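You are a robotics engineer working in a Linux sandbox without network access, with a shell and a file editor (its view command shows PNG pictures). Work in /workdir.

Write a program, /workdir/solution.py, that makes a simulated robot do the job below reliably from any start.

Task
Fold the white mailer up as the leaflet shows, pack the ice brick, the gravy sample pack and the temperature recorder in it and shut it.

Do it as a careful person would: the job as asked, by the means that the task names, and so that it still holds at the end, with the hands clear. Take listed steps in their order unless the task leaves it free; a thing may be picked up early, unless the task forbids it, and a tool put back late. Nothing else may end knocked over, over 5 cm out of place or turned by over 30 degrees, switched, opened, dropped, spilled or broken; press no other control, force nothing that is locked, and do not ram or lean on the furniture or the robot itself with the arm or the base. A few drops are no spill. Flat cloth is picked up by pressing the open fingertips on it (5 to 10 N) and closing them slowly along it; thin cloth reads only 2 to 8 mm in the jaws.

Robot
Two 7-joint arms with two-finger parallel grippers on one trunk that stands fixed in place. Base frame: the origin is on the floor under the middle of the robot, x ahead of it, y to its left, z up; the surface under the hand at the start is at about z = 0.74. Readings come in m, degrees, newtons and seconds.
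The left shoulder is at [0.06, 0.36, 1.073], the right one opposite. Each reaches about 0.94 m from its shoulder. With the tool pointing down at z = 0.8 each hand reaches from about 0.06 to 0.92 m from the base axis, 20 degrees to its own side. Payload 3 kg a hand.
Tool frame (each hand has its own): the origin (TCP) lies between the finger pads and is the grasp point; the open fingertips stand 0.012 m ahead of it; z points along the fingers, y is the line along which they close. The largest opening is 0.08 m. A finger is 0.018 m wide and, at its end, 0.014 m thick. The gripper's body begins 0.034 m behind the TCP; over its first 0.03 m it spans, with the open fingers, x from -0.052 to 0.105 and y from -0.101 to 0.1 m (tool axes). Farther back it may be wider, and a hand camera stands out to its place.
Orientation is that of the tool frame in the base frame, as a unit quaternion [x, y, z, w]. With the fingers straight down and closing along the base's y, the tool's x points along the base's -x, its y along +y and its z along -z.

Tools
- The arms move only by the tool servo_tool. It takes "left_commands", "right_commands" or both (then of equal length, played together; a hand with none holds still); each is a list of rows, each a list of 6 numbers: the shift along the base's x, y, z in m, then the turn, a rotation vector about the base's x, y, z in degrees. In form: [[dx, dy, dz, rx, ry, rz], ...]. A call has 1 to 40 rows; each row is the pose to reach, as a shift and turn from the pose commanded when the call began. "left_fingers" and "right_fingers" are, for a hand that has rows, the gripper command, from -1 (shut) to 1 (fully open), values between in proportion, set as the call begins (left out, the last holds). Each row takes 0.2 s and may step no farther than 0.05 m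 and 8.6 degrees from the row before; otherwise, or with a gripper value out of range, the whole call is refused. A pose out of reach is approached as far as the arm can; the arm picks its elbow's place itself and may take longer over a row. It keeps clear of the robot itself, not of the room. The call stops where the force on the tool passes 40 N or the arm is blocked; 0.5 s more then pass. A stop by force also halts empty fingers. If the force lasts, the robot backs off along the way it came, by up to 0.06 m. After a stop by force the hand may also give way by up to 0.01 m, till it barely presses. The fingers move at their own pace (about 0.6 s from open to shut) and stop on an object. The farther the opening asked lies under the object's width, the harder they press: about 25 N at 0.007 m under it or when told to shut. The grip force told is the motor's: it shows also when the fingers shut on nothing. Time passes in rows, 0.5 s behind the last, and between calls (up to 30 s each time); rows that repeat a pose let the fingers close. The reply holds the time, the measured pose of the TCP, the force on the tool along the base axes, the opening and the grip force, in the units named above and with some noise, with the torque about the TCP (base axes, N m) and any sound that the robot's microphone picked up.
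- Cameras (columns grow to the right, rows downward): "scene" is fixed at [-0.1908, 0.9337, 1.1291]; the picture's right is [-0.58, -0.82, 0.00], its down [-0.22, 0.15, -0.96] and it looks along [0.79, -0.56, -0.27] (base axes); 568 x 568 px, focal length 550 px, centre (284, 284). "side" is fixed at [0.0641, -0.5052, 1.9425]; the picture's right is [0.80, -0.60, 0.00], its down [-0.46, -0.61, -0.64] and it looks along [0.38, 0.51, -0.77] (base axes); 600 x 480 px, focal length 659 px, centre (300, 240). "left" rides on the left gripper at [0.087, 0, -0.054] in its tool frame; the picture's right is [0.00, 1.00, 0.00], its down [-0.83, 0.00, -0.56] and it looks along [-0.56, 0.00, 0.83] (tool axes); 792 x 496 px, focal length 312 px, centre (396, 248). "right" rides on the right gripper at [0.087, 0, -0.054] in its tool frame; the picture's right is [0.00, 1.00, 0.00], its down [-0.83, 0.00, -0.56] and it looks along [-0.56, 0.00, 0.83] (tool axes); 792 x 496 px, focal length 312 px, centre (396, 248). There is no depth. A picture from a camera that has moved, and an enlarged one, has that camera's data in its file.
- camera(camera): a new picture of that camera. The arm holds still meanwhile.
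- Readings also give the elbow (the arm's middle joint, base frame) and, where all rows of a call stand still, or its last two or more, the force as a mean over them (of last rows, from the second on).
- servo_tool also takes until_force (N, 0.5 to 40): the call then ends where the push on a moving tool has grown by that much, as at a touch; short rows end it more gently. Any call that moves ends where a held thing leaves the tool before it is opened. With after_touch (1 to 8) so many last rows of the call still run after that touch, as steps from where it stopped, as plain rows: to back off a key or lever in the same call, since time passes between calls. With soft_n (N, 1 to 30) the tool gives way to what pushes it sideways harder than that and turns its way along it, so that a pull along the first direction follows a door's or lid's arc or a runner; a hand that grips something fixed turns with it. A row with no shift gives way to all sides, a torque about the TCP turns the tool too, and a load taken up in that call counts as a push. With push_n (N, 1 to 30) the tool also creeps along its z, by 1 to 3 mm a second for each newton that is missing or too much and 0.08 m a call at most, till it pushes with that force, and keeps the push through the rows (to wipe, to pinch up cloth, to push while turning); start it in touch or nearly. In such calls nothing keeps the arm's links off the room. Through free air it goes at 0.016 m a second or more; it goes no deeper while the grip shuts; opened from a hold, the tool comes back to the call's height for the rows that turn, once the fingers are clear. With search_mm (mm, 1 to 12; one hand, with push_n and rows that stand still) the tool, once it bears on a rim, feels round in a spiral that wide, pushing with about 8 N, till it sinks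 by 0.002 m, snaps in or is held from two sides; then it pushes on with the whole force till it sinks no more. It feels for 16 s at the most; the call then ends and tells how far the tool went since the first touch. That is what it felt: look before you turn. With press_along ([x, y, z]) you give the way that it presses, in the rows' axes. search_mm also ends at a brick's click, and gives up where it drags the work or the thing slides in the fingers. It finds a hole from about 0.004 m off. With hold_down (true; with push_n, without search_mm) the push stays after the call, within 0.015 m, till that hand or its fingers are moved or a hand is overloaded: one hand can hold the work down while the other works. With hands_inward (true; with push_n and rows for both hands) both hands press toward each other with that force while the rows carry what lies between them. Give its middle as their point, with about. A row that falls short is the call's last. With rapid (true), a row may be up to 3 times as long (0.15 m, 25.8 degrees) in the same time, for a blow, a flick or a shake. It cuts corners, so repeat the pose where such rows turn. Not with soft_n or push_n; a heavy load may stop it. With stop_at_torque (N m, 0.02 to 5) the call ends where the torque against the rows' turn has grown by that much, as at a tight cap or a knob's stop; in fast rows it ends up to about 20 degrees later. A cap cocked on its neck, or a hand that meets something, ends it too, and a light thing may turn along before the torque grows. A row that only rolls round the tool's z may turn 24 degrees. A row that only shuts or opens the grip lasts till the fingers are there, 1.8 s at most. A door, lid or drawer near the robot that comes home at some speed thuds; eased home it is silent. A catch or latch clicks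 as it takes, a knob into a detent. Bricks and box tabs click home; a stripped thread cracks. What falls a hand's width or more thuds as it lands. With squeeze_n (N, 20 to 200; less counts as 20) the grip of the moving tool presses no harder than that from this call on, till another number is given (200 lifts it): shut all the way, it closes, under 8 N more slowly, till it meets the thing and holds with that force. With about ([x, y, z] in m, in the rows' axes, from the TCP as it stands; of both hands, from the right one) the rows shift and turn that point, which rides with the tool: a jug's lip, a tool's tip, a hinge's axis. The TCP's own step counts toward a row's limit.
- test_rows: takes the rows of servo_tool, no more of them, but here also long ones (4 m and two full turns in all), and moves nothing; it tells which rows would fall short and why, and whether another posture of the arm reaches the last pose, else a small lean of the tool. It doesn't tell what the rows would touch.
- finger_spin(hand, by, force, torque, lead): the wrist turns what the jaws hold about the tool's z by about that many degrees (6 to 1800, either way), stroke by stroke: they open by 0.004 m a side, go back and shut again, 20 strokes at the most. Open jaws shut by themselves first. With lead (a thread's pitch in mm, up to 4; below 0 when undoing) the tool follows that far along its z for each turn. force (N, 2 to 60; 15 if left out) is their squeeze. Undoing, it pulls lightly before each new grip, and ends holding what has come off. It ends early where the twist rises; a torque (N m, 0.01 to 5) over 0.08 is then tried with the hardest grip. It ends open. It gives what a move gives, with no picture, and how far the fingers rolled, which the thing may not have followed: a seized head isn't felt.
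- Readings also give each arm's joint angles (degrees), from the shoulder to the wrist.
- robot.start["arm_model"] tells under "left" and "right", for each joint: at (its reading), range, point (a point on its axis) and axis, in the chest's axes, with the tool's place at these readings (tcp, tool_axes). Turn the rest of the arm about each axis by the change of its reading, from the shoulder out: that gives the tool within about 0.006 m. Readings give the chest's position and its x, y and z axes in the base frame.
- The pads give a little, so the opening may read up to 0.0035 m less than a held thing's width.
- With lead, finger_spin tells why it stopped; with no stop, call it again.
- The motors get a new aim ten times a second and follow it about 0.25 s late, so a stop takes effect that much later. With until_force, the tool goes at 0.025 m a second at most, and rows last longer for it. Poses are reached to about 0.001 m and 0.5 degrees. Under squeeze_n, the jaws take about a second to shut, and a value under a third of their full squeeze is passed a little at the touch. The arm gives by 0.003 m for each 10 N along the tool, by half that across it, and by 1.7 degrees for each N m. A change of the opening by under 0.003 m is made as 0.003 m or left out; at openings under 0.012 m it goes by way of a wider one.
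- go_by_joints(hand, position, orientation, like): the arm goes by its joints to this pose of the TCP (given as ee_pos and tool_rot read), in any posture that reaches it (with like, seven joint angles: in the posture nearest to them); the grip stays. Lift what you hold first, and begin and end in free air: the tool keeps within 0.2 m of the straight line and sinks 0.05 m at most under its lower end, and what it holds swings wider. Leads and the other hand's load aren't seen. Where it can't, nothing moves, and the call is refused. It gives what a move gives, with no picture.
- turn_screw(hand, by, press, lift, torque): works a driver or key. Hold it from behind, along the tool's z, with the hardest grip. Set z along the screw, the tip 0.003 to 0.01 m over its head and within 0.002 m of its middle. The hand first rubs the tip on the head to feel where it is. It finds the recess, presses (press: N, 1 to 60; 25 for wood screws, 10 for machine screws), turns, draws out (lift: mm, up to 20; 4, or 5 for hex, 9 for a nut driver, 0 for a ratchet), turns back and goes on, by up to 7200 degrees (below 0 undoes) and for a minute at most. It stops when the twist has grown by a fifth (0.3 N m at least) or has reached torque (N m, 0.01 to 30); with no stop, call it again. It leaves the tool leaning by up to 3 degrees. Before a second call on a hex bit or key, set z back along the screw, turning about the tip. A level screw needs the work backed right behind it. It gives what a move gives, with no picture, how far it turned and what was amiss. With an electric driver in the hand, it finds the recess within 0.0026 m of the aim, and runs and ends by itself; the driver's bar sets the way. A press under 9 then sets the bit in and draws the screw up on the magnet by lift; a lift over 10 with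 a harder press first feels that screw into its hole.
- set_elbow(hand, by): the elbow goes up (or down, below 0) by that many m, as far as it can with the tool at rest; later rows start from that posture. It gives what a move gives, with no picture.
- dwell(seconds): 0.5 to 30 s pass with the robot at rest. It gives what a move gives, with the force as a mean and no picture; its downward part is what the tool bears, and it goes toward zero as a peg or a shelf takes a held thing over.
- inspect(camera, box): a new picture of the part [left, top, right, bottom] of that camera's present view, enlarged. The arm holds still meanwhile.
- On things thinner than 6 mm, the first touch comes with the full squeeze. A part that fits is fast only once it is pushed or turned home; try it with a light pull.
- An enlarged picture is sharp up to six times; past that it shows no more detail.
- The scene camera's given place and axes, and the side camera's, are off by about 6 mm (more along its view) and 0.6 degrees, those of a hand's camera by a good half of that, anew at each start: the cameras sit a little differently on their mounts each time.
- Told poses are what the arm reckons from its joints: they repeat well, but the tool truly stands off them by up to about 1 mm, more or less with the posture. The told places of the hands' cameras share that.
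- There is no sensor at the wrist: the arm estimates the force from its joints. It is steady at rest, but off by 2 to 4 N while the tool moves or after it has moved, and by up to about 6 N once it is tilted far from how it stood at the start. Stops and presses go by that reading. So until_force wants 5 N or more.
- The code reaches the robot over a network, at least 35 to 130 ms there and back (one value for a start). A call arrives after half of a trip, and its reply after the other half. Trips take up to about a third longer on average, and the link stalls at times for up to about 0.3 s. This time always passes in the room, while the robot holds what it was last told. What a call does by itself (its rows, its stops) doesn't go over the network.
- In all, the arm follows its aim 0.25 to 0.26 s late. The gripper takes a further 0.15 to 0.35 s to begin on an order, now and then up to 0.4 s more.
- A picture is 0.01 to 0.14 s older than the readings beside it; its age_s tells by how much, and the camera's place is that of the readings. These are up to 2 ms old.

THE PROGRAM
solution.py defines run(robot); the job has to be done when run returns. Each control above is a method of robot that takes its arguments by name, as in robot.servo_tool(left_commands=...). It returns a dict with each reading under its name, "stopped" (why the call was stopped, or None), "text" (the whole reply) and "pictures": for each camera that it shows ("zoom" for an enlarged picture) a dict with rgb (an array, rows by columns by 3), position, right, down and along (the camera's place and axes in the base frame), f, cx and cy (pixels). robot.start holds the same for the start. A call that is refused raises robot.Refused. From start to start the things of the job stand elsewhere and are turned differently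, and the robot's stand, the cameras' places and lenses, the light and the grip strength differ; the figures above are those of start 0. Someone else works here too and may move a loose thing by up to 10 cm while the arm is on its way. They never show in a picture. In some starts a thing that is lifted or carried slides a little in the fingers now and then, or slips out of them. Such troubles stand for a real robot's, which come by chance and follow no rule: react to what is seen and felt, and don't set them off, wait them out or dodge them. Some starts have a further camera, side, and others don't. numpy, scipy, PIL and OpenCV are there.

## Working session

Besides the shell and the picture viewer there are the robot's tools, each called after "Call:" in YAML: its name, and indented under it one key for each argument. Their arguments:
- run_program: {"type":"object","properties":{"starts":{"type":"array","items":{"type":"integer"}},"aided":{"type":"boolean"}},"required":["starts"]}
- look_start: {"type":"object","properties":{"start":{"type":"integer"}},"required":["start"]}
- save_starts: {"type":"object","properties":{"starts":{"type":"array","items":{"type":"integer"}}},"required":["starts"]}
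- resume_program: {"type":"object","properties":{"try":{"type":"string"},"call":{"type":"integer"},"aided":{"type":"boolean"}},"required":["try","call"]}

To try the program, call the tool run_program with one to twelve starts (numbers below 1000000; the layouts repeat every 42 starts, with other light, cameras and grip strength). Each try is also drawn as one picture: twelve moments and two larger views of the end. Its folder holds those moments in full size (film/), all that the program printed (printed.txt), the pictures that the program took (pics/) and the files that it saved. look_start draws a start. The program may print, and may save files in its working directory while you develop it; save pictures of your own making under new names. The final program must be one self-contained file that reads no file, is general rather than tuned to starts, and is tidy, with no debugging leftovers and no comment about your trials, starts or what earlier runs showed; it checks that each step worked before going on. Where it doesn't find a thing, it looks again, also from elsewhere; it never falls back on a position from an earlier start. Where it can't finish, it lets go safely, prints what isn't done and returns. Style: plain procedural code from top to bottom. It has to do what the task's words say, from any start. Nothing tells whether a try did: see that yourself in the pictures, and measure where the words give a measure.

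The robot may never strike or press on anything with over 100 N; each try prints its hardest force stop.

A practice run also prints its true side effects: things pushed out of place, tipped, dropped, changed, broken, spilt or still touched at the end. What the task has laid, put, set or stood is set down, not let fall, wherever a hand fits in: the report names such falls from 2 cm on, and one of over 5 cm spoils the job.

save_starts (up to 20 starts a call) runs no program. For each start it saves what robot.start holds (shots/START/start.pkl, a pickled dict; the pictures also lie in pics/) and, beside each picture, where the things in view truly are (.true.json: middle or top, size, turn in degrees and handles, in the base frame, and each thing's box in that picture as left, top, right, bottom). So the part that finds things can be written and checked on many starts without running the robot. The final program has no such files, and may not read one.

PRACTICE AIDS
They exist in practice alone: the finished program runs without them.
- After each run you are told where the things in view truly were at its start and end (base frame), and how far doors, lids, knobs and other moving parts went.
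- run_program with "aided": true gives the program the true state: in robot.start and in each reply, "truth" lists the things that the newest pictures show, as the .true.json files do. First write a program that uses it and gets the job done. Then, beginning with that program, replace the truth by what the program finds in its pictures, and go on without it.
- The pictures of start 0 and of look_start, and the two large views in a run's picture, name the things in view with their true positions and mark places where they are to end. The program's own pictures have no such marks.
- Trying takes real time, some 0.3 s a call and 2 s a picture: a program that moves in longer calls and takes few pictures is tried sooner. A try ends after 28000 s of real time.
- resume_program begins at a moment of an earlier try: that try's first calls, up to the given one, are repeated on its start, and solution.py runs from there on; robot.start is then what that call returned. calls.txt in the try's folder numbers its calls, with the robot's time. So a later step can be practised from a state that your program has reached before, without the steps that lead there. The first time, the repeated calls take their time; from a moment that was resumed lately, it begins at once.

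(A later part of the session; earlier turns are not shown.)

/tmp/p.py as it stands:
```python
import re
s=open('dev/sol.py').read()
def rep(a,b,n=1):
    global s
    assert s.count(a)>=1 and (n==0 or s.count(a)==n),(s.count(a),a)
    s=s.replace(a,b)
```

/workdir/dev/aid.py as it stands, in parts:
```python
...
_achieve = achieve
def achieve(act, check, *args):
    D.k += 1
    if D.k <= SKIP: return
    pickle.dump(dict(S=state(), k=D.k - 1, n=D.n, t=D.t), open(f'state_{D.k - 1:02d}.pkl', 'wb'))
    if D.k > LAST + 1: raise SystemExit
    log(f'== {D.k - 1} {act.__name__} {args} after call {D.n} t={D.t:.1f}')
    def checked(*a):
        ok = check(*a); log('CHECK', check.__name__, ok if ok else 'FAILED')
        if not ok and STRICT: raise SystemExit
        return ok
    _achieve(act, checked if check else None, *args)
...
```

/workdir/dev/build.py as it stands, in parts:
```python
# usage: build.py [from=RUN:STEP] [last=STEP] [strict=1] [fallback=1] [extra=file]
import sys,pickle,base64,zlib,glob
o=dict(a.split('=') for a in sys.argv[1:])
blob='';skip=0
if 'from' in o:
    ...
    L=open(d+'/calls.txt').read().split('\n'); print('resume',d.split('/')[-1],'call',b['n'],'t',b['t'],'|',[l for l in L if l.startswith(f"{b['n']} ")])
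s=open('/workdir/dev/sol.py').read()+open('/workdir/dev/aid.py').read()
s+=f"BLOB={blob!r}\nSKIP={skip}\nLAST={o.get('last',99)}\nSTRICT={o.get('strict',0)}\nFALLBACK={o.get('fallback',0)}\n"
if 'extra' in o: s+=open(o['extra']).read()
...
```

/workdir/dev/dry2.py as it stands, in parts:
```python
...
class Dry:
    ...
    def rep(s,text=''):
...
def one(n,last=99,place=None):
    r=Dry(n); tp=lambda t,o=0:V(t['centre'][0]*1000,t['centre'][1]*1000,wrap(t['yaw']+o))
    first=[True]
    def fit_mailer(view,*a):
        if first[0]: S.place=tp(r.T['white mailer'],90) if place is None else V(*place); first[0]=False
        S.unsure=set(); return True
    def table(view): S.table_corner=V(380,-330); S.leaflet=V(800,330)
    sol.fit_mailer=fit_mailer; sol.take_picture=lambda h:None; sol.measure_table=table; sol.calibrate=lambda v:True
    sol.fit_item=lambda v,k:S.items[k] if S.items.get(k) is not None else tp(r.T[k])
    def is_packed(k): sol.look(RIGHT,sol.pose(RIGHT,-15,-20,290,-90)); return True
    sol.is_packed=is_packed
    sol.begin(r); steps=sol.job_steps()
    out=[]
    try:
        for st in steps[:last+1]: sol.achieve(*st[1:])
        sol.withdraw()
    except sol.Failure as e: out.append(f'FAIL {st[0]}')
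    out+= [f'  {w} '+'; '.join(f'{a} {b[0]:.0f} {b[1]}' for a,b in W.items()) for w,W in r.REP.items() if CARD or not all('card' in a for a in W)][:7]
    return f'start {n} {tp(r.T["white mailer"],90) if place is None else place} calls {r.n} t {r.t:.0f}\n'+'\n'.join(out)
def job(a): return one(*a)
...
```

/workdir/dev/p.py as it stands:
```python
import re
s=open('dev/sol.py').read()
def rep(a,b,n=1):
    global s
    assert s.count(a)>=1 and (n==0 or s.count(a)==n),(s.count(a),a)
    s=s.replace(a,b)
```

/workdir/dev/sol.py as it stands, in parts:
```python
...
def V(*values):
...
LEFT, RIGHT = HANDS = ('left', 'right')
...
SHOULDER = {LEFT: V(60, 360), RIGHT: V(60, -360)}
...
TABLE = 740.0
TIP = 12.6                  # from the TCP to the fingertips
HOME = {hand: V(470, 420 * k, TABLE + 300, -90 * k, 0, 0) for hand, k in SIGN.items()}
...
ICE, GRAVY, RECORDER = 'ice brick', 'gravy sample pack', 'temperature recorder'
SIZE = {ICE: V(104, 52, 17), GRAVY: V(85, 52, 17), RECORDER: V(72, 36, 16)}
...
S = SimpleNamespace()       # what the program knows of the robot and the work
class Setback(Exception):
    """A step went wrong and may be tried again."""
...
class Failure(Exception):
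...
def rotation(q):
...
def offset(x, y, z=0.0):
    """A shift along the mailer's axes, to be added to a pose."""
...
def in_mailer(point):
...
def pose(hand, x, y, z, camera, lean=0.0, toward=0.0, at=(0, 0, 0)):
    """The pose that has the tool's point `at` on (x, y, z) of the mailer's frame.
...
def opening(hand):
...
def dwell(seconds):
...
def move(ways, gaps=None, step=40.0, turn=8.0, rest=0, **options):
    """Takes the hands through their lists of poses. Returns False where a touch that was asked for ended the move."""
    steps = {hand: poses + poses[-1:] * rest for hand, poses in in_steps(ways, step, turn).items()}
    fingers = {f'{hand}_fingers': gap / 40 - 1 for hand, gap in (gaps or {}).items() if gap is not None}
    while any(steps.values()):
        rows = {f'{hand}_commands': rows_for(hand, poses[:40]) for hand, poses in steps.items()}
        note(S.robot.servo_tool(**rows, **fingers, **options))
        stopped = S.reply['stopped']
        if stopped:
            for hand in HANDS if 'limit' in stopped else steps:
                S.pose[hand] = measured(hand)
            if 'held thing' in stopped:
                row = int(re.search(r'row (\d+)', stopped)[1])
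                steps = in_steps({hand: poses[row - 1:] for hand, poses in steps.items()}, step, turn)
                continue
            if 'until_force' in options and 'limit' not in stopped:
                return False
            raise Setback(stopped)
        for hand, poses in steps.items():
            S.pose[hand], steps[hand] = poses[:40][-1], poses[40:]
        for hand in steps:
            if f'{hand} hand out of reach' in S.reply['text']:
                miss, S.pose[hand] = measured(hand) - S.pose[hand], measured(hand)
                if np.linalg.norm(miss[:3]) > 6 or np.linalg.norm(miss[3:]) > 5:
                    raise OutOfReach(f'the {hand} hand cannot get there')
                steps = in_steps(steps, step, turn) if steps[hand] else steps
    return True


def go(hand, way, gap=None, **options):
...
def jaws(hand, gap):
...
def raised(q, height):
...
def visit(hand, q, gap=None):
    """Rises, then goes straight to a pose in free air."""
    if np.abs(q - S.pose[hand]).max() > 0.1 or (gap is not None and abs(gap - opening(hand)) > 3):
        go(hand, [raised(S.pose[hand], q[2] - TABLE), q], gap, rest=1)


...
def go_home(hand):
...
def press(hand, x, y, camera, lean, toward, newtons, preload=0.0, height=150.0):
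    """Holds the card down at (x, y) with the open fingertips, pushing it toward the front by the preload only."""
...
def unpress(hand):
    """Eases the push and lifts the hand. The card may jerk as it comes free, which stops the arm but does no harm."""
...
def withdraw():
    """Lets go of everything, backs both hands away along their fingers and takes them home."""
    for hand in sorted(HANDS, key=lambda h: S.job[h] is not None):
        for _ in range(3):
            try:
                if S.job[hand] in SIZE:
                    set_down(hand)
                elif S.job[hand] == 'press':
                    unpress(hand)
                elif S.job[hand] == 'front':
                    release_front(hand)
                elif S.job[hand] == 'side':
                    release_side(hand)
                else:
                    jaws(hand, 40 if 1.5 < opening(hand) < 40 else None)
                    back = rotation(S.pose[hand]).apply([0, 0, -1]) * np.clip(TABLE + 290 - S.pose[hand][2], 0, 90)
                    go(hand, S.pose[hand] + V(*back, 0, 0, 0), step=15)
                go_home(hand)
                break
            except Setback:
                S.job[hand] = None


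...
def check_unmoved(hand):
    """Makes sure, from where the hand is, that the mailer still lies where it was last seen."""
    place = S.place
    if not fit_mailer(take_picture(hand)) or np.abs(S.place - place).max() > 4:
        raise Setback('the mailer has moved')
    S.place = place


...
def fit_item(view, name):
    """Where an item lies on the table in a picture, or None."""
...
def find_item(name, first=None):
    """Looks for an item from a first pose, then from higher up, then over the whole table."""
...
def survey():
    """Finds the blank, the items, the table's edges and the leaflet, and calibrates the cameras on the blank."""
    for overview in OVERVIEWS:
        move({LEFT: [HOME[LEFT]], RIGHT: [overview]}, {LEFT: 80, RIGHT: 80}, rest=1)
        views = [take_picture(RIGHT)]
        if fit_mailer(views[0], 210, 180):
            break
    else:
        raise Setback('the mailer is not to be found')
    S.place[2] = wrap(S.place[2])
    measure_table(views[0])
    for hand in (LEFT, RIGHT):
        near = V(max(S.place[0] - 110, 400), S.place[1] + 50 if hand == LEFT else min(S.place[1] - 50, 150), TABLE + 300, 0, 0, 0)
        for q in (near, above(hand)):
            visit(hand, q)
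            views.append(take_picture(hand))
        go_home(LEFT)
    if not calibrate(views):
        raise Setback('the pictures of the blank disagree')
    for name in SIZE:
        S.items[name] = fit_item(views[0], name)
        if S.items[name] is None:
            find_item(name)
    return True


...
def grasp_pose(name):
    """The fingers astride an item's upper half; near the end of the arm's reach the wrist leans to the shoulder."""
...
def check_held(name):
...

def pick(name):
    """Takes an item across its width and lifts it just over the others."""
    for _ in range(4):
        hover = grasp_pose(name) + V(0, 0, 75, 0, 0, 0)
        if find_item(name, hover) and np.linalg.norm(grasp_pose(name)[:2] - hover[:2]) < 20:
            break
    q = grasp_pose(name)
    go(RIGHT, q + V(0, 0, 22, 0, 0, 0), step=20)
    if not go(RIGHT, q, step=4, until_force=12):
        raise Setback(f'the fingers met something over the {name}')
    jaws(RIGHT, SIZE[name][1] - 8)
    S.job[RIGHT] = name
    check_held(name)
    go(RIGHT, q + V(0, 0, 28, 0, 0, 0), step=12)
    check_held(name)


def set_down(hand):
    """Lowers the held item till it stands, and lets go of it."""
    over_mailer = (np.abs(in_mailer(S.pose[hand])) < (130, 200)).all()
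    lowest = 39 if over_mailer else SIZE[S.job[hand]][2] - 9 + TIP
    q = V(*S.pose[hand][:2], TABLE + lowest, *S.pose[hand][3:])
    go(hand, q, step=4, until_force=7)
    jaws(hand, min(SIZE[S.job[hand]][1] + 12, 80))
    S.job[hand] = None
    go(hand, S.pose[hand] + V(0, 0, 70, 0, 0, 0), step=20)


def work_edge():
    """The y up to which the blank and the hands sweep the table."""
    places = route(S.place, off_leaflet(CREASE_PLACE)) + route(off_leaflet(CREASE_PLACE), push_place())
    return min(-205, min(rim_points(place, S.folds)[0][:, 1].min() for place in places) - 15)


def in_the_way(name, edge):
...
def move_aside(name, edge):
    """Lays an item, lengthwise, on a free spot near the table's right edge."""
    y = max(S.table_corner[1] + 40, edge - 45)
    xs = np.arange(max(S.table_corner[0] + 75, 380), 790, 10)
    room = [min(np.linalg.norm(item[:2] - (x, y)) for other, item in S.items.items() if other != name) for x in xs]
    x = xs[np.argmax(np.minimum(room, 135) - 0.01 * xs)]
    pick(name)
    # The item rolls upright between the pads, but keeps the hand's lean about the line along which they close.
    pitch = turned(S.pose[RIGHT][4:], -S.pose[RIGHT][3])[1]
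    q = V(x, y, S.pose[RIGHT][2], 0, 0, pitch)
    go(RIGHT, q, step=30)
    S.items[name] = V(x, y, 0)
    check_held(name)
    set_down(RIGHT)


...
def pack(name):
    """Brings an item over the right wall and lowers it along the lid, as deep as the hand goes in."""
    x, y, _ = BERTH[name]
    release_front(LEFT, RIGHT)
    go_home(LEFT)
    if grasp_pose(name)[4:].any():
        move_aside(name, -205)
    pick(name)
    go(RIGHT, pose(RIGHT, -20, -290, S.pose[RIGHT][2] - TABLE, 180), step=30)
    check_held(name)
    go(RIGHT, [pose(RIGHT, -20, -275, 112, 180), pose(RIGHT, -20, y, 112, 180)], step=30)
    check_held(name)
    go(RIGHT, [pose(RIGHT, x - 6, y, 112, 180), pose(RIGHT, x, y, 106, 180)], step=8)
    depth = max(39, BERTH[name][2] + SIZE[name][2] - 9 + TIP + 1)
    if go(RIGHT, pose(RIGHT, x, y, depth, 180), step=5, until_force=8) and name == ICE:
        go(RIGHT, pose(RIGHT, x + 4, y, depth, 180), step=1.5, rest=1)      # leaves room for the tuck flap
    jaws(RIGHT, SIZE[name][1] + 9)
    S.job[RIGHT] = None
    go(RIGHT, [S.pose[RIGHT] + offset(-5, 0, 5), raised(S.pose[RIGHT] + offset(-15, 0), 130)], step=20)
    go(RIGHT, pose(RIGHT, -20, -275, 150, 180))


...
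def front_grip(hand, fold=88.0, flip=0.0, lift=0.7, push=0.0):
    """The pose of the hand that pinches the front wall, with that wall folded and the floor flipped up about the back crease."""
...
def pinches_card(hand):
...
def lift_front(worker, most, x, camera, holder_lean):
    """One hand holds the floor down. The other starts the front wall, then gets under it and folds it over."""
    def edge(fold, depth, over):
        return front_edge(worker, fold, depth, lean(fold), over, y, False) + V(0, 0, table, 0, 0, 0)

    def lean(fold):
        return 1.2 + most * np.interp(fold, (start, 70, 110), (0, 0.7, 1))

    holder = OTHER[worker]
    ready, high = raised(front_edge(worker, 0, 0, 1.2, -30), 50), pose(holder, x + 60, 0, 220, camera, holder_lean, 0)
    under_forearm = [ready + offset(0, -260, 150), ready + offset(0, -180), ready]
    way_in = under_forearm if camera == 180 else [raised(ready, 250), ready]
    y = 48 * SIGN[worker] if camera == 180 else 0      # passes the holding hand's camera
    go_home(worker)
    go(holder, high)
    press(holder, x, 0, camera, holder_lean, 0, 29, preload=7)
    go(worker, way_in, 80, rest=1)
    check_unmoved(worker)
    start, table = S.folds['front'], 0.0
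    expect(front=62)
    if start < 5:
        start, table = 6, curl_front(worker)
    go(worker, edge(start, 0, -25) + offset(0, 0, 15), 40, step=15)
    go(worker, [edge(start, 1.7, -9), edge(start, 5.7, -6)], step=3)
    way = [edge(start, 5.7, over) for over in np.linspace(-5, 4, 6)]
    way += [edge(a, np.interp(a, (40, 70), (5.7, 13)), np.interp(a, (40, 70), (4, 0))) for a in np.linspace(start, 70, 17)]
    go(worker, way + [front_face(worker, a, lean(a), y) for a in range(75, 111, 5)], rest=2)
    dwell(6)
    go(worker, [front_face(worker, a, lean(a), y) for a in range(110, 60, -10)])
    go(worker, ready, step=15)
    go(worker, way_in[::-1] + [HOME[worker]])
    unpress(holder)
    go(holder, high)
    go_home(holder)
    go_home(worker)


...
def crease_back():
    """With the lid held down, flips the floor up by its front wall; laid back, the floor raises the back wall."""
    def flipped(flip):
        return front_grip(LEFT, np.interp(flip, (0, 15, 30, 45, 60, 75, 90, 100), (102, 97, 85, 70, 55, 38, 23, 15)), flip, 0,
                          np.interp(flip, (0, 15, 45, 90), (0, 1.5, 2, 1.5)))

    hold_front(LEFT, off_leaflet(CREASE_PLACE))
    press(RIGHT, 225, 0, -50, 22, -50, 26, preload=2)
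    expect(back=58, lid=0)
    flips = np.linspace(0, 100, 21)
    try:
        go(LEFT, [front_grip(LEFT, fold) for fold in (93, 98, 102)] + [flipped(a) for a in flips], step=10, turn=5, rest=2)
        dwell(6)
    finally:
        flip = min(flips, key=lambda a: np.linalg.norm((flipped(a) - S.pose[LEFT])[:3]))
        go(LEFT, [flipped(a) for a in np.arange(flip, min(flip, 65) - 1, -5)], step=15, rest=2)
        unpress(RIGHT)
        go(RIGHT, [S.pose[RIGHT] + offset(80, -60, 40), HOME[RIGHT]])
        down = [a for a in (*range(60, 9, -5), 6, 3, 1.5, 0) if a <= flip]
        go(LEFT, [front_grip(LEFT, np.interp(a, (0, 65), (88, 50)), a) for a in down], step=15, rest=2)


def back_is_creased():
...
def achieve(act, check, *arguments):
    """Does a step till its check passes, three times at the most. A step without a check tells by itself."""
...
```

```bash
cd /workdir && cat > /tmp/e.py <<'EOF'
exec(open('/workdir/dev/p.py').read())
rep("            if 'held thing' in stopped:\n","            if 'held thing' in stopped and not S.job[LEFT if 'left hand' in stopped else RIGHT]:\n")
rep('''    """Rises, then goes straight to a pose in free air."""
    if np.abs(q - S.pose[hand]).max() > 0.1 or (gap is not None and abs(gap - opening(hand)) > 3):
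        go(hand, [raised(S.pose[hand], q[2] - TABLE), q], gap, rest=1)
''','''    """Rises as far as the arm reaches, then goes straight to a pose in free air."""
    if np.abs(q - S.pose[hand]).max() > 0.1 or (gap is not None and abs(gap - opening(hand)) > 3):
        try:
            go(hand, [raised(S.pose[hand], q[2] - TABLE), q], gap, rest=1)
        except OutOfReach:
            go(hand, q, gap, rest=1)
''')
rep("np.abs(S.place - place).max() > 4:","np.abs(S.place - place).max() > 7:")
rep("pose(holder, x + 60, 0, 220, camera, holder_lean, 0)","pose(holder, x + 60, 0, 160, camera, holder_lean, 0)")
rep('''    go_home(worker)
    go(holder, high)
    press(''','''    go_home(worker)
    with suppress(OutOfReach):
        go(holder, high)
    press(''')
rep('''    unpress(holder)
    go(holder, high)
''','''    unpress(holder)
    with suppress(OutOfReach):
        go(holder, high)
''')
rep('''    try:
        go(LEFT, [front_grip(LEFT, fold) for fold in (93, 98, 102)] + [flipped(a) for a in flips], step=10, turn=5, rest=2)
        dwell(6)
    finally:
        flip = min(flips, key=lambda a: np.linalg.norm((flipped(a) - S.pose[LEFT])[:3]))
        go(LEFT, [flipped(a) for a in np.arange(flip, min(flip, 65) - 1, -5)], step=15, rest=2)
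        unpress(RIGHT)
        go(RIGHT, [S.pose[RIGHT] + offset(80, -60, 40), HOME[RIGHT]])
        down = [a for a in (*range(60, 9, -5), 6, 3, 1.5, 0) if a <= flip]
        go(LEFT, [front_grip(LEFT, np.interp(a, (0, 65), (88, 50)), a) for a in down], step=15, rest=2)
''','''    with suppress(Setback):         # however far the floor got, it is laid down again
        go(LEFT, [front_grip(LEFT, fold) for fold in (93, 98, 102)] + [flipped(a) for a in flips], step=10, turn=5, rest=2)
        dwell(6)
    if not pinches_card(LEFT):
        raise Setback('the front wall slipped out of the fingers')
    flip = min(flips, key=lambda a: np.linalg.norm((flipped(a) - S.pose[LEFT])[:3]))
    go(LEFT, [flipped(a) for a in np.arange(flip, min(flip, 65) - 1, -5)], step=15, rest=2)
    unpress(RIGHT)
    go(RIGHT, [S.pose[RIGHT] + offset(80, -60, 40), HOME[RIGHT]])
    down = [a for a in (*range(60, 9, -5), 6, 3, 1.5, 0) if a <= flip]
    go(LEFT, [front_grip(LEFT, np.interp(a, (0, 65), (88, 50)), a) for a in down], step=15, rest=2)
''')
# items
rep('''    for name in SIZE:
        S.items[name] = fit_item(views[0], name)
        if S.items[name] is None:
            find_item(name)
    return True
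''','''    S.items = {name: item for name in SIZE if (item := fit_item(views[0], name)) is not None}
    return True
''')
rep('''    S.job[RIGHT] = name
    check_held(name)
''','''    S.job[RIGHT] = name
    del S.items[name]
    check_held(name)
''')
a=s.index('def set_down(hand)'); b=s.index('def work_edge')
s=s[:a]+'''def set_down():
    """Lowers the held item onto the table beside the mailer, and lets go of it."""
    name, q = S.job[RIGHT], S.pose[RIGHT]
    check_held(name)
    if q[2] > TABLE + 60 or (S.locked and (np.abs(in_mailer(q)) < 130).all()):
        q = pose(RIGHT, -20, -220, 112, 180)
        go(RIGHT, [raised(S.pose[RIGHT], 112), q, q + offset(0, 0, -65)], step=20)
    go(RIGHT, V(*q[:2], TABLE + SIZE[name][2] - 9 + TIP, *q[3:]), step=4, until_force=7)
    check_held(name)
    jaws(RIGHT, min(SIZE[name][1] + 12, 80))
    S.job[RIGHT], S.items[name] = None, V(*q[:2], q[3])
    go(RIGHT, S.pose[RIGHT] + V(0, 0, 70, 0, 0, 0), step=20)


'''+s[b:]
rep("                    set_down(hand)\n","                    set_down()\n")
rep('''    room = [min(np.linalg.norm(item[:2] - (x, y)) for other, item in S.items.items() if other != name) for x in xs]
    x = xs[np.argmax(np.minimum(room, 135) - 0.01 * xs)]
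    pick(name)
''','''    pick(name)
    room = [min([135] + [np.linalg.norm(item[:2] - (x, y)) for item in S.items.values()]) for x in xs]
    x = xs[np.argmax(room - 0.01 * xs)]
''')
rep('''    q = V(x, y, S.pose[RIGHT][2], 0, 0, pitch)
    go(RIGHT, q, step=30)
    S.items[name] = V(x, y, 0)
    check_held(name)
    set_down(RIGHT)
''','''    go(RIGHT, V(x, y, S.pose[RIGHT][2], 0, 0, pitch), step=30)
    set_down()
''')
rep('''    go_home(LEFT)
    for name in sorted(SIZE, key=lambda n: S.items[n][1]):
        if name not in S.aside and in_the_way(name, edge):
            move_aside(name, edge)
            S.aside.add(name)
    return True
''','''    go_home(LEFT)
    for name in SIZE:
        if name not in S.items:
            find_item(name)
    for name in sorted(SIZE, key=lambda n: S.items[n][1]):
        if name not in S.aside and in_the_way(name, edge):
            achieve(move_aside, None, name, edge)
    return True
''')
rep('''    go(RIGHT, V(x, y, S.pose[RIGHT][2], 0, 0, pitch), step=30)
    set_down()
''','''    go(RIGHT, V(x, y, S.pose[RIGHT][2], 0, 0, pitch), step=30)
    set_down()
    S.aside.add(name)
    return True
''')
rep('''    """Takes an item across its width and lifts it just over the others."""
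''','''    """Takes an item across its width and lifts it just over the others."""
    if name not in S.items:
        find_item(name)
''')
rep('''    if grasp_pose(name)[4:].any():
        move_aside(name, -205)
    pick(name)
''','''    pick(name)
    if S.pose[RIGHT][4:].any():
        move_aside(name, -205)
        pick(name)
''')
rep('''    pick(name)
    room = [min''','''    if S.job[RIGHT] != name:
        pick(name)
    room = [min''')
rep('''    if go(RIGHT, pose(RIGHT, x, y, depth, 180), step=5, until_force=8) and name == ICE:
        go(RIGHT, pose(RIGHT, x + 4, y, depth, 180), step=1.5, rest=1)      # leaves room for the tuck flap
''','''    if any(go(RIGHT, pose(RIGHT, x, y, depth, 180), step=5, until_force=8) for _ in range(2)) and name == ICE:
        go(RIGHT, pose(RIGHT, x + 3, y, depth, 180), step=1.5, rest=1)      # leaves room for the tuck flap
    if S.pose[RIGHT][2] > TABLE + 55:
        raise Setback(f'the {name} does not go in')
''')
open('/workdir/dev/sol.py','w').write(s)
s=open('/workdir/dev/aid.py').read()
rep("def achieve(act, check, *args):\n","def achieve(act, check, *args):\n    if act is move_aside: return _achieve(act, check, *args)\n")
open('/workdir/dev/aid.py','w').write(s)
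EOF
python3 /tmp/e.py; grep -n "def check_held" -A75 dev/sol.py | sed -n 1,20p; sed -i 's/S.items\[k\] if S.items.get(k) is not None else tp(r.T\[k\])/S.items[k] if k in S.items else tp(r.T[k])/' dev/dry2.py; python3 dev/dry2.py 14 6 10 | cut -c1-200; grep -E "pack:|pick:" runs/075_start0/log.txt | head -16 | cut -c1-140
```

```text
798:def check_held(name):
799-    if abs(opening(RIGHT) - SIZE[name][1]) > 5:
800-        S.job[RIGHT] = None
801-        raise Setback(f'the {name} is not in the fingers')
802-
803-
804-def pick(name):
805-    """Takes an item across its width and lifts it just over the others."""
806-    if name not in S.items:
807-        find_item(name)
808-    for _ in range(4):
809-        hover = grasp_pose(name) + V(0, 0, 75, 0, 0, 0)
810-        if find_item(name, hover) and np.linalg.norm(grasp_pose(name)[:2] - hover[:2]) < 20:
811-            break
812-    q = grasp_pose(name)
813-    go(RIGHT, q + V(0, 0, 22, 0, 0, 0), step=20)
814-    if not go(RIGHT, q, step=4, until_force=12):
815-        raise Setback(f'the fingers met something over the {name}')
816-    jaws(RIGHT, SIZE[name][1] - 8)
817-    S.job[RIGHT] = name
Setback: the mailer does not stay in the fingers
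Setback: the mailer does not stay in the fingers
Setback: the mailer does not stay in the fingers
start 6 [548. 261. -40.] calls 309 t 715
FAIL the left ears
  go_home:354<lift_front:1139<raise_front:1076 right reach -278 row 21/22 [-14.  67.  97.   9. -90. 143. -93.]
  look:645<front_is_up:1144 right reach -284 row 2/16 [ -4.  67.  97.   9. -90. 143. -76.]
  go_home:354<look:641<pinch_front:935<hold_front:1006<crease_back:1154 right reach -284 row 12/16 [ -4.  67.  97.   9. -90. 143. -76.]
  look:645<hold_front:1012<crease_back:1154 right reach -293 row 4/14 [  8.  66.  98.   9. -90. 145. -54.]
  press:371<crease_back:1155 right reach -197 row 0/21 [ 44.  70.  96.   9. -91. 132.  15.]
  press:374<crease_back:1155 right reach -112 row 0/5 [ 23.  96.  22.   9.  -2.  75. -60.]
  press:379<crease_back:1155 right reach -111 row 0/8 [ 26.  96.  -6.   9.  26.  75. -62.]
start 10 [626. 175.  38.] calls 268 t 726
  press:371<lift_front:1120<raise_front:1076 left leaflet 3 wrist
  press:374<lift_front:1120<raise_front:1076 left leaflet 3 wrist
  press:379<lift_front:1120<raise_front:1076 left leaflet 3 wrist
  press:381<lift_front:1120<raise_front:1076 left leaflet 3 wrist
  unpress:390<lift_front:1136<raise_front:1076 left leaflet 2 wrist
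  lift_front:1138<raise_front:1076 left leaflet 5 wrist
  roll_side:1310 hand 8 body2/wrist row 14/15; arm 3 j6/l7 row 14/15 [ 44.  29. -14. 127.  17.  25.  16.] [ 18.  28.  17. 130. -23.  23. -36.]
 #329 855s servo find_item:725<pick:799 r20 m[-97.9 -331.3 95.4] F[-0.1 -2.2 1.9] g79.6 j[0,6,15,156,-5,19,20]
 #331 856s servo pick:802<pack:866 r3 m[-97.9 -331.5 42. ] F[-1.1 -1.6 2.7] g79.6 j[4,17,9,154,-15,11,27]
 #332 858s servo pick:803<pack:866 r6 m[-97.6 -331.2 20. ] F[0.4 -2.9 2. ] g79.6 j[7,21,6,152,-17,7,29]
 #333 860s servo pick:805<pack:866 r5 m[-97.5 -331.2 20. ] F[0.6 -3. 1.9] g51.5 j[7,21,5,152,-17,7,29]
 #334 861s servo pick:808<pack:866 r3 m[-97.6 -331.4 48.2] F[1.1 -1.2 0.9] g51.5 j[3,15,10,154,-14,12,26]
 #335 862s servo pack:867 r3 m[-19.6 -290. 48.5] F[-0.3 -0.6 0.8] g51.5 j[6,23,10,138,-13,20,27]
 #336 866s servo pack:869 r14 m[-20. 27.4 111.8] F[-0.5 -4.3 -1.3] g51.5 j[31,36,16,101,-14,44,54]
 #337 867s servo pack:871 r5 m[4. 27.8 106. ] F[1.1 -1.1 1.6] g51.5 j[30,40,15,97,-14,45,52]
 #338 871s servo pack:873 r14 m[3.9 27.8 38.8] F[-0.1 -2.4 0.3] g51.5 j[32,47,13,95,-15,40,53]
 #339 872s servo pack:874 r4 m[7.7 27.6 38.8] F[0.1 -2.6 0.3] g51.5 j[32,47,13,94,-15,40,53]
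 #340 874s servo pack:875 r5 m[7.7 27.6 38.8] F[0.2 -2.6 1.2] g61.6 j[32,47,13,94,-15,40,53]
 #341 876s servo pack:877 r6 m[-6.5 27.9 130. ] F[-0.7 -2.1 2.6] g61.6 j[29,36,17,99,-14,47,53]
 #342 878s servo pack:878 r8 m[-20.2 -275.5 150. ] F[-0.8 -1.6 2.3] g61.6 j[5,8,14,139,-3,33,22]
 #345 887s servo find_item:725<pick:799 r19 m[186.5 -326.5 95.4] F[-0.2 -0.5 1.5] g79.6 j[5,40,5,97,-5,44,12]
 #347 888s servo pick:802<pack:866 r3 m[186.8 -326.3 42.7] F[1. -1.4 2.3] g79.6 j[5,46,5,96,-5,39,12]
 #348 890s servo pick:803<pack:866 r6 m[186.3 -326.7 20.2] F[0. -1.3 3.8] g79.6 j[5,48,5,95,-6,38,12]
```

```bash
cd /workdir && cat > /tmp/e.py <<'EOF'
exec(open('/workdir/dev/p.py').read())
rep('''    """Rises as far as the arm reaches, then goes straight to a pose in free air."""
    if np.abs(q - S.pose[hand]).max() > 0.1 or (gap is not None and abs(gap - opening(hand)) > 3):
        try:
            go(hand, [raised(S.pose[hand], q[2] - TABLE), q], gap, rest=1)
''','''    """Rises, drawing in a stretched arm, then goes straight to a pose in free air."""
    if np.abs(q - S.pose[hand]).max() > 0.1 or (gap is not None and abs(gap - opening(hand)) > 3):
        up = raised(S.pose[hand], q[2] - TABLE)
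        wrist = up[:2] - rotation(up).apply([0, 0, 210])[:2] - SHOULDER[hand]
        up[:2] -= wrist * max(0, 1 - 730 / np.linalg.norm(wrist))
        try:
            go(hand, [up, q], gap, rest=1)
''')
open('/workdir/dev/sol.py','w').write(s)
EOF
python3 /tmp/e.py; python3 dev/dry2.py 4 6 2 9 | cut -c1-200; python3 dev/build.py; cp dev/sol.py dev/sol_078.py
```

```text
start 6 [548. 261. -40.] calls 105 t 293

start 2 [548. 176. -32.] calls 97 t 285

start 9 [588. 178. -47.] calls 96 t 276
```

Call:
run_program:
  starts: [1,2,3,5,6,8,9,11,13,14,15,16]
  aided: true

```text
start 1: the program ran to its end; ended at 266 s after 156 calls; force stops 1, the hardest at 40 N; side effects: none; picture: runs/078_start1/film.png
truly, at the start (base frame, m): white mailer middle [0.435, 0.2, 0.741], turned -102.0 degrees; ice brick middle [0.402, -0.209, 0.748], turned -109.0 degrees; white mailer inside top [0.439, 0.199, 0.743], turned -102.0 degrees; gravy sample pack middle [0.566, -0.284, 0.748], turned 21.0 degrees; temperature recorder middle [0.577, -0.107, 0.748], turned -46.0 degrees; white mailer lid middle [0.616, 0.162, 0.741], turned to -0.0 degrees (shut 90.0, open 0.0); white mailer left lid wing middle [0.64, 0.272, 0.741], turned to 0.0 degrees (shut 90.0, open 0.0); white mailer tuck flap middle [0.703, 0.143, 0.741], turned to -0.0 degrees (shut 90.0, open 0.0); white mailer back wall middle [0.527, 0.181, 0.741], turned to -0.0 degrees (shut 90.0, open 0.0); white mailer left back ear middle [0.55, 0.3, 0.741], turned to 0.0 degrees (shut 90.0, open 0.0); white mailer right lid wing middle [0.593, 0.051, 0.741], turned to 0.0 degrees (shut 90.0, open 0.0); white mailer right back ear middle [0.5, 0.062, 0.741], turned to 0.0 degrees (shut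 90.0, open 0.0); white mailer left outer wall middle [0.463, 0.33, 0.741], turned to -0.0 degrees (shut 90.0, open 0.0); white mailer left wall top middle [0.47, 0.367, 0.741], turned to 0.0 degrees (shut 90.0, open 0.0); white mailer left inner wall middle [0.478, 0.404, 0.741], turned to 0.0 degrees (shut 90.0, open 0.0); white mailer right outer wall middle [0.407, 0.07, 0.741], turned to -0.0 degrees (shut 90.0, open 0.0)
truly, at the end (base frame, m): white mailer middle [0.446, 0.198, 0.742], turned -107.0 degrees; ice brick middle [0.377, -0.277, 0.748], turned 180.0 degrees; white mailer inside top [0.45, 0.196, 0.743], turned -107.0 degrees; gravy sample pack middle [0.566, -0.284, 0.748], turned 21.0 degrees; temperature recorder middle [0.711, -0.276, 0.748], turned 0.0 degrees; white mailer front wall middle [0.375, 0.219, 0.772], turned to 62.5 degrees (shut 90.0, open 0.0); white mailer left front ear middle [0.411, 0.335, 0.771], turned to -0.0 degrees (shut 90.0, open 0.0); white mailer left outer wall middle [0.485, 0.325, 0.742], turned to 0.1 degrees (shut 90.0, open 0.0); white mailer left wall top middle [0.496, 0.361, 0.742], turned to -0.0 degrees (shut 90.0, open 0.0); white mailer right front ear middle [0.34, 0.103, 0.771], turned to -0.0 degrees (shut 90.0, open 0.0); white mailer left inner wall middle [0.507, 0.397, 0.742], turned to -0.0 degrees (shut 90.0, open 0.0); white mailer left back ear middle [0.57, 0.287, 0.742], turned to 0.4 degrees (shut 90.0, open 0.0); white mailer back wall middle [0.536, 0.17, 0.742], turned to -0.0 degrees (shut 90.0, open 0.0); white mailer right outer wall middle [0.407, 0.07, 0.742], turned to 0.0 degrees (shut 90.0, open 0.0); white mailer right wall top middle [0.396, 0.034, 0.742], turned to 0.0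 degrees (shut 90.0, open 0.0); white mailer right back ear middle [0.499, 0.055, 0.742], turned to 0.3 degrees (shut 90.0, open 0.0)
truly, parts that move: white mailer lid turns from 90 (shut) to 0 (open) degrees: -0 at the start, -0 to -0 on the way, -0 at the end; white mailer left lid wing turns from 90 (shut) to 0 (open) degrees: 0 at the start, 0 to 0 on the way, 0 at the end; white mailer tuck flap turns from 90 (shut) to 0 (open) degrees: -0 at the start, -0 to -0 on the way, 0 at the end; white mailer back wall turns from 90 (shut) to 0 (open) degrees: -0 at the start, -0 to 2.1 on the way, -0 at the end; white mailer left back ear turns from 90 (shut) to 0 (open) degrees: 0 at the start, 0 to 0.4 on the way, 0.4 at the end; white mailer right lid wing turns from 90 (shut) to 0 (open) degrees: 0 at the start, 0 to 0 on the way, -0 at the end; white mailer right back ear turns from 90 (shut) to 0 (open) degrees: 0 at the start, 0 to 0.3 on the way, 0.3 at the end; white mailer left outer wall turns from 90 (shut) to 0 (open) degrees: -0 at the start, -0 to 0.4 on the way, 0.1 at the end
Setback: stopped in row 3 (left hand): the force on the tool passed its limit at 40 N (the readings are from after the stop); the commanded pose is now the measured one
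Setback: the left hand cannot get there
Setback: the left hand cannot get there
Setback: the left hand cannot get there
Setback: the left hand cannot get there
Setback: the left hand cannot get there
Stopped: three attempts failed. Not done: the back crease, the back wall, the right ears, the left ears, the left outer wall, the right outer wall, the right inner wall, the left inner wall, standing the tray for packing, packing the ice brick, packing the gravy sample pack, packing the temperature recorder, the tuck flap, the right wing, the left wing, shutting the lid.

start 2: the program ran to its end; ended at 1176 s after 468 calls; force stops 0; side effects: none; picture: runs/078_start2/film.png
truly, at the start (base frame, m): white mailer middle [0.548, 0.176, 0.741], turned -122.0 degrees; ice brick middle [0.575, -0.138, 0.748], turned 76.0 degrees; white mailer inside top [0.551, 0.174, 0.743], turned -122.0 degrees; gravy sample pack middle [0.445, -0.204, 0.748], turned 70.0 degrees; temperature recorder middle [0.67, -0.254, 0.748], turned -46.0 degrees; white mailer left outer wall middle [0.618, 0.289, 0.741], turned to -0.0 degrees (shut 90.0, open 0.0); white mailer left wall top middle [0.637, 0.321, 0.741], turned to 0.0 degrees (shut 90.0, open 0.0); white mailer left front ear middle [0.533, 0.327, 0.741], turned to -0.0 degrees (shut 90.0, open 0.0); white mailer left inner wall middle [0.657, 0.353, 0.741], turned to 0.0 degrees (shut 90.0, open 0.0); white mailer left back ear middle [0.69, 0.231, 0.741], turned to 0.0 degrees (shut 90.0, open 0.0); white mailer front wall middle [0.469, 0.225, 0.741], turned to 0.0 degrees (shut 90.0, open 0.0); white mailer back wall middle [0.628, 0.127, 0.741], turned to -0.0 degrees (shut 90.0, open 0.0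); white mailer left lid wing middle [0.765, 0.175, 0.741], turned to 0.0 degrees (shut 90.0, open 0.0); white mailer lid middle [0.706, 0.079, 0.741], turned to -0.0 degrees (shut 90.0, open 0.0); white mailer right inner wall middle [0.439, -0.002, 0.741], turned to 0.0 degrees (shut 90.0, open 0.0); white mailer right outer wall middle [0.478, 0.063, 0.741], turned to -0.0 degrees (shut 90.0, open 0.0)
truly, at the end (base frame, m): white mailer middle [0.552, 0.082, 0.741], turned -91.0 degrees; ice brick middle [0.555, 0.11, 0.751], turned 0.0 degrees; white mailer inside top [0.556, 0.082, 0.743], turned -91.0 degrees; gravy sample pack middle [0.555, 0.054, 0.751], turned 0.0 degrees; temperature recorder middle [0.554, 0.08, 0.768], turned 0.0 degrees; white mailer left wall top middle [0.554, 0.178, 0.811], turned to 88.7 degrees (shut 90.0, open 0.0); white mailer left front ear middle [0.521, 0.178, 0.775], turned to 89.5 degrees (shut 90.0, open 0.0); white mailer left outer wall middle [0.554, 0.181, 0.776], turned to 89.6 degrees (shut 90.0, open 0.0); white mailer left inner wall middle [0.553, 0.174, 0.777], turned to 90.7 degrees (shut 90.0, open 0.0); white mailer left lid wing middle [0.555, 0.168, 0.783], turned to 92.9 degrees (shut 90.0, open 0.0); white mailer left back ear middle [0.586, 0.177, 0.774], turned to 89.5 degrees (shut 90.0, open 0.0); white mailer lid middle [0.553, 0.082, 0.808], turned to 91.3 degrees (shut 90.0, open 0.0); white mailer front wall middle [0.493, 0.083, 0.776], turned to 89.3 degrees (shut 90.0, open 0.0); white mailer tuck flap middle [0.496, 0.083, 0.775], turned to 88.3 degrees (shut 90.0, open 0.0)
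truly, parts that move: white mailer left outer wall turns from 90 (shut) to 0 (open) degrees: -0 at the start, -0.7 to 90.4 on the way, 89.6 at the end; white mailer left wall top turns from 90 (shut) to 0 (open) degrees: 0 at the start, -0.4 to 99.4 on the way, 88.7 at the end; white mailer left front ear turns from 90 (shut) to 0 (open) degrees: -0 at the start, -0 to 145.4 on the way, 89.5 at the end; white mailer left inner wall turns from 90 (shut) to 0 (open) degrees: 0 at the start, 0 to 105.5 on the way, 90.7 at the end; white mailer left back ear turns from 90 (shut) to 0 (open) degrees: 0 at the start, -51.8 to 137.7 on the way, 89.5 at the end; white mailer front wall turns from 90 (shut) to 0 (open) degrees: 0 at the start, 0 to 108.7 on the way, 89.3 at the end; white mailer back wall turns from 90 (shut) to 0 (open) degrees: -0 at the start, -0 to 154.1 on the way, 91 at the end; white mailer left lid wing turns from 90 (shut) to 0 (open) degrees: 0 at the start, 0 to 156.2 on the way, 92.9 at the end
Setback: the fingers met something over the ice brick
The mailer is folded, packed and shut.

start 3: the program ran to its end; ended at 1086 s after 427 calls; force stops 0; side effects: none; picture: runs/078_start3/film.png
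truly, at the start (base frame, m): white mailer middle [0.541, 0.143, 0.741], turned -26.0 degrees; ice brick middle [0.419, -0.265, 0.748], turned 35.0 degrees; white mailer inside top [0.543, 0.146, 0.743], turned -26.0 degrees; gravy sample pack middle [0.68, -0.27, 0.748], turned -150.0 degrees; temperature recorder middle [0.562, -0.197, 0.748], turned 64.0 degrees; white mailer right back ear middle [0.691, 0.173, 0.741], turned to 0.0 degrees (shut 90.0, open 0.0); white mailer back wall middle [0.582, 0.227, 0.741], turned to -0.0 degrees (shut 90.0, open 0.0); white mailer right lid wing middle [0.723, 0.261, 0.741], turned to 0.0 degrees (shut 90.0, open 0.0); white mailer right outer wall middle [0.661, 0.085, 0.741], turned to -0.0 degrees (shut 90.0, open 0.0); white mailer lid middle [0.622, 0.31, 0.741], turned to -0.0 degrees (shut 90.0, open 0.0); white mailer right wall top middle [0.695, 0.069, 0.741], turned to 0.0 degrees (shut 90.0, open 0.0); white mailer right inner wall middle [0.729, 0.052, 0.741], turned to 0.0 degrees (shut 90.0, open 0.0); white mailer right front ear middle [0.61, 0.007, 0.741], turned to -0.0 degrees (shut 90.0, open 0.0); white mailer left back ear middle [0.472, 0.279, 0.741], turned to 0.0 degrees (shut 90.0, open 0.0); white mailer front wall middle [0.501, 0.059, 0.741], turned to 0.0 degrees (shut 90.0, open 0.0); white mailer tuck flap middle [0.66, 0.389, 0.741], turned to -0.0 degrees (shut 90.0, open 0.0)
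truly, at the end (base frame, m): white mailer middle [0.553, 0.083, 0.741], turned -92.0 degrees; ice brick middle [0.556, 0.11, 0.751], turned -1.0 degrees; white mailer inside top [0.557, 0.083, 0.743], turned -92.0 degrees; gravy sample pack middle [0.553, 0.056, 0.751], turned 178.0 degrees; temperature recorder middle [0.557, 0.085, 0.768], turned -2.0 degrees; white mailer left wall top middle [0.556, 0.179, 0.811], turned to 89.3 degrees (shut 90.0, open 0.0); white mailer left front ear middle [0.523, 0.18, 0.775], turned to 89.5 degrees (shut 90.0, open 0.0); white mailer left outer wall middle [0.556, 0.182, 0.776], turned to 89.6 degrees (shut 90.0, open 0.0); white mailer left lid wing middle [0.557, 0.169, 0.782], turned to 92.6 degrees (shut 90.0, open 0.0); white mailer left inner wall middle [0.556, 0.175, 0.777], turned to 90.2 degrees (shut 90.0, open 0.0); white mailer left back ear middle [0.588, 0.177, 0.774], turned to 89.5 degrees (shut 90.0, open 0.0); white mailer lid middle [0.553, 0.083, 0.808], turned to 91.3 degrees (shut 90.0, open 0.0); white mailer front wall middle [0.493, 0.086, 0.776], turned to 89.4 degrees (shut 90.0, open 0.0); white mailer tuck flap middle [0.497, 0.085, 0.775], turned to 88.3 degrees (shut 90.0, open 0.0)
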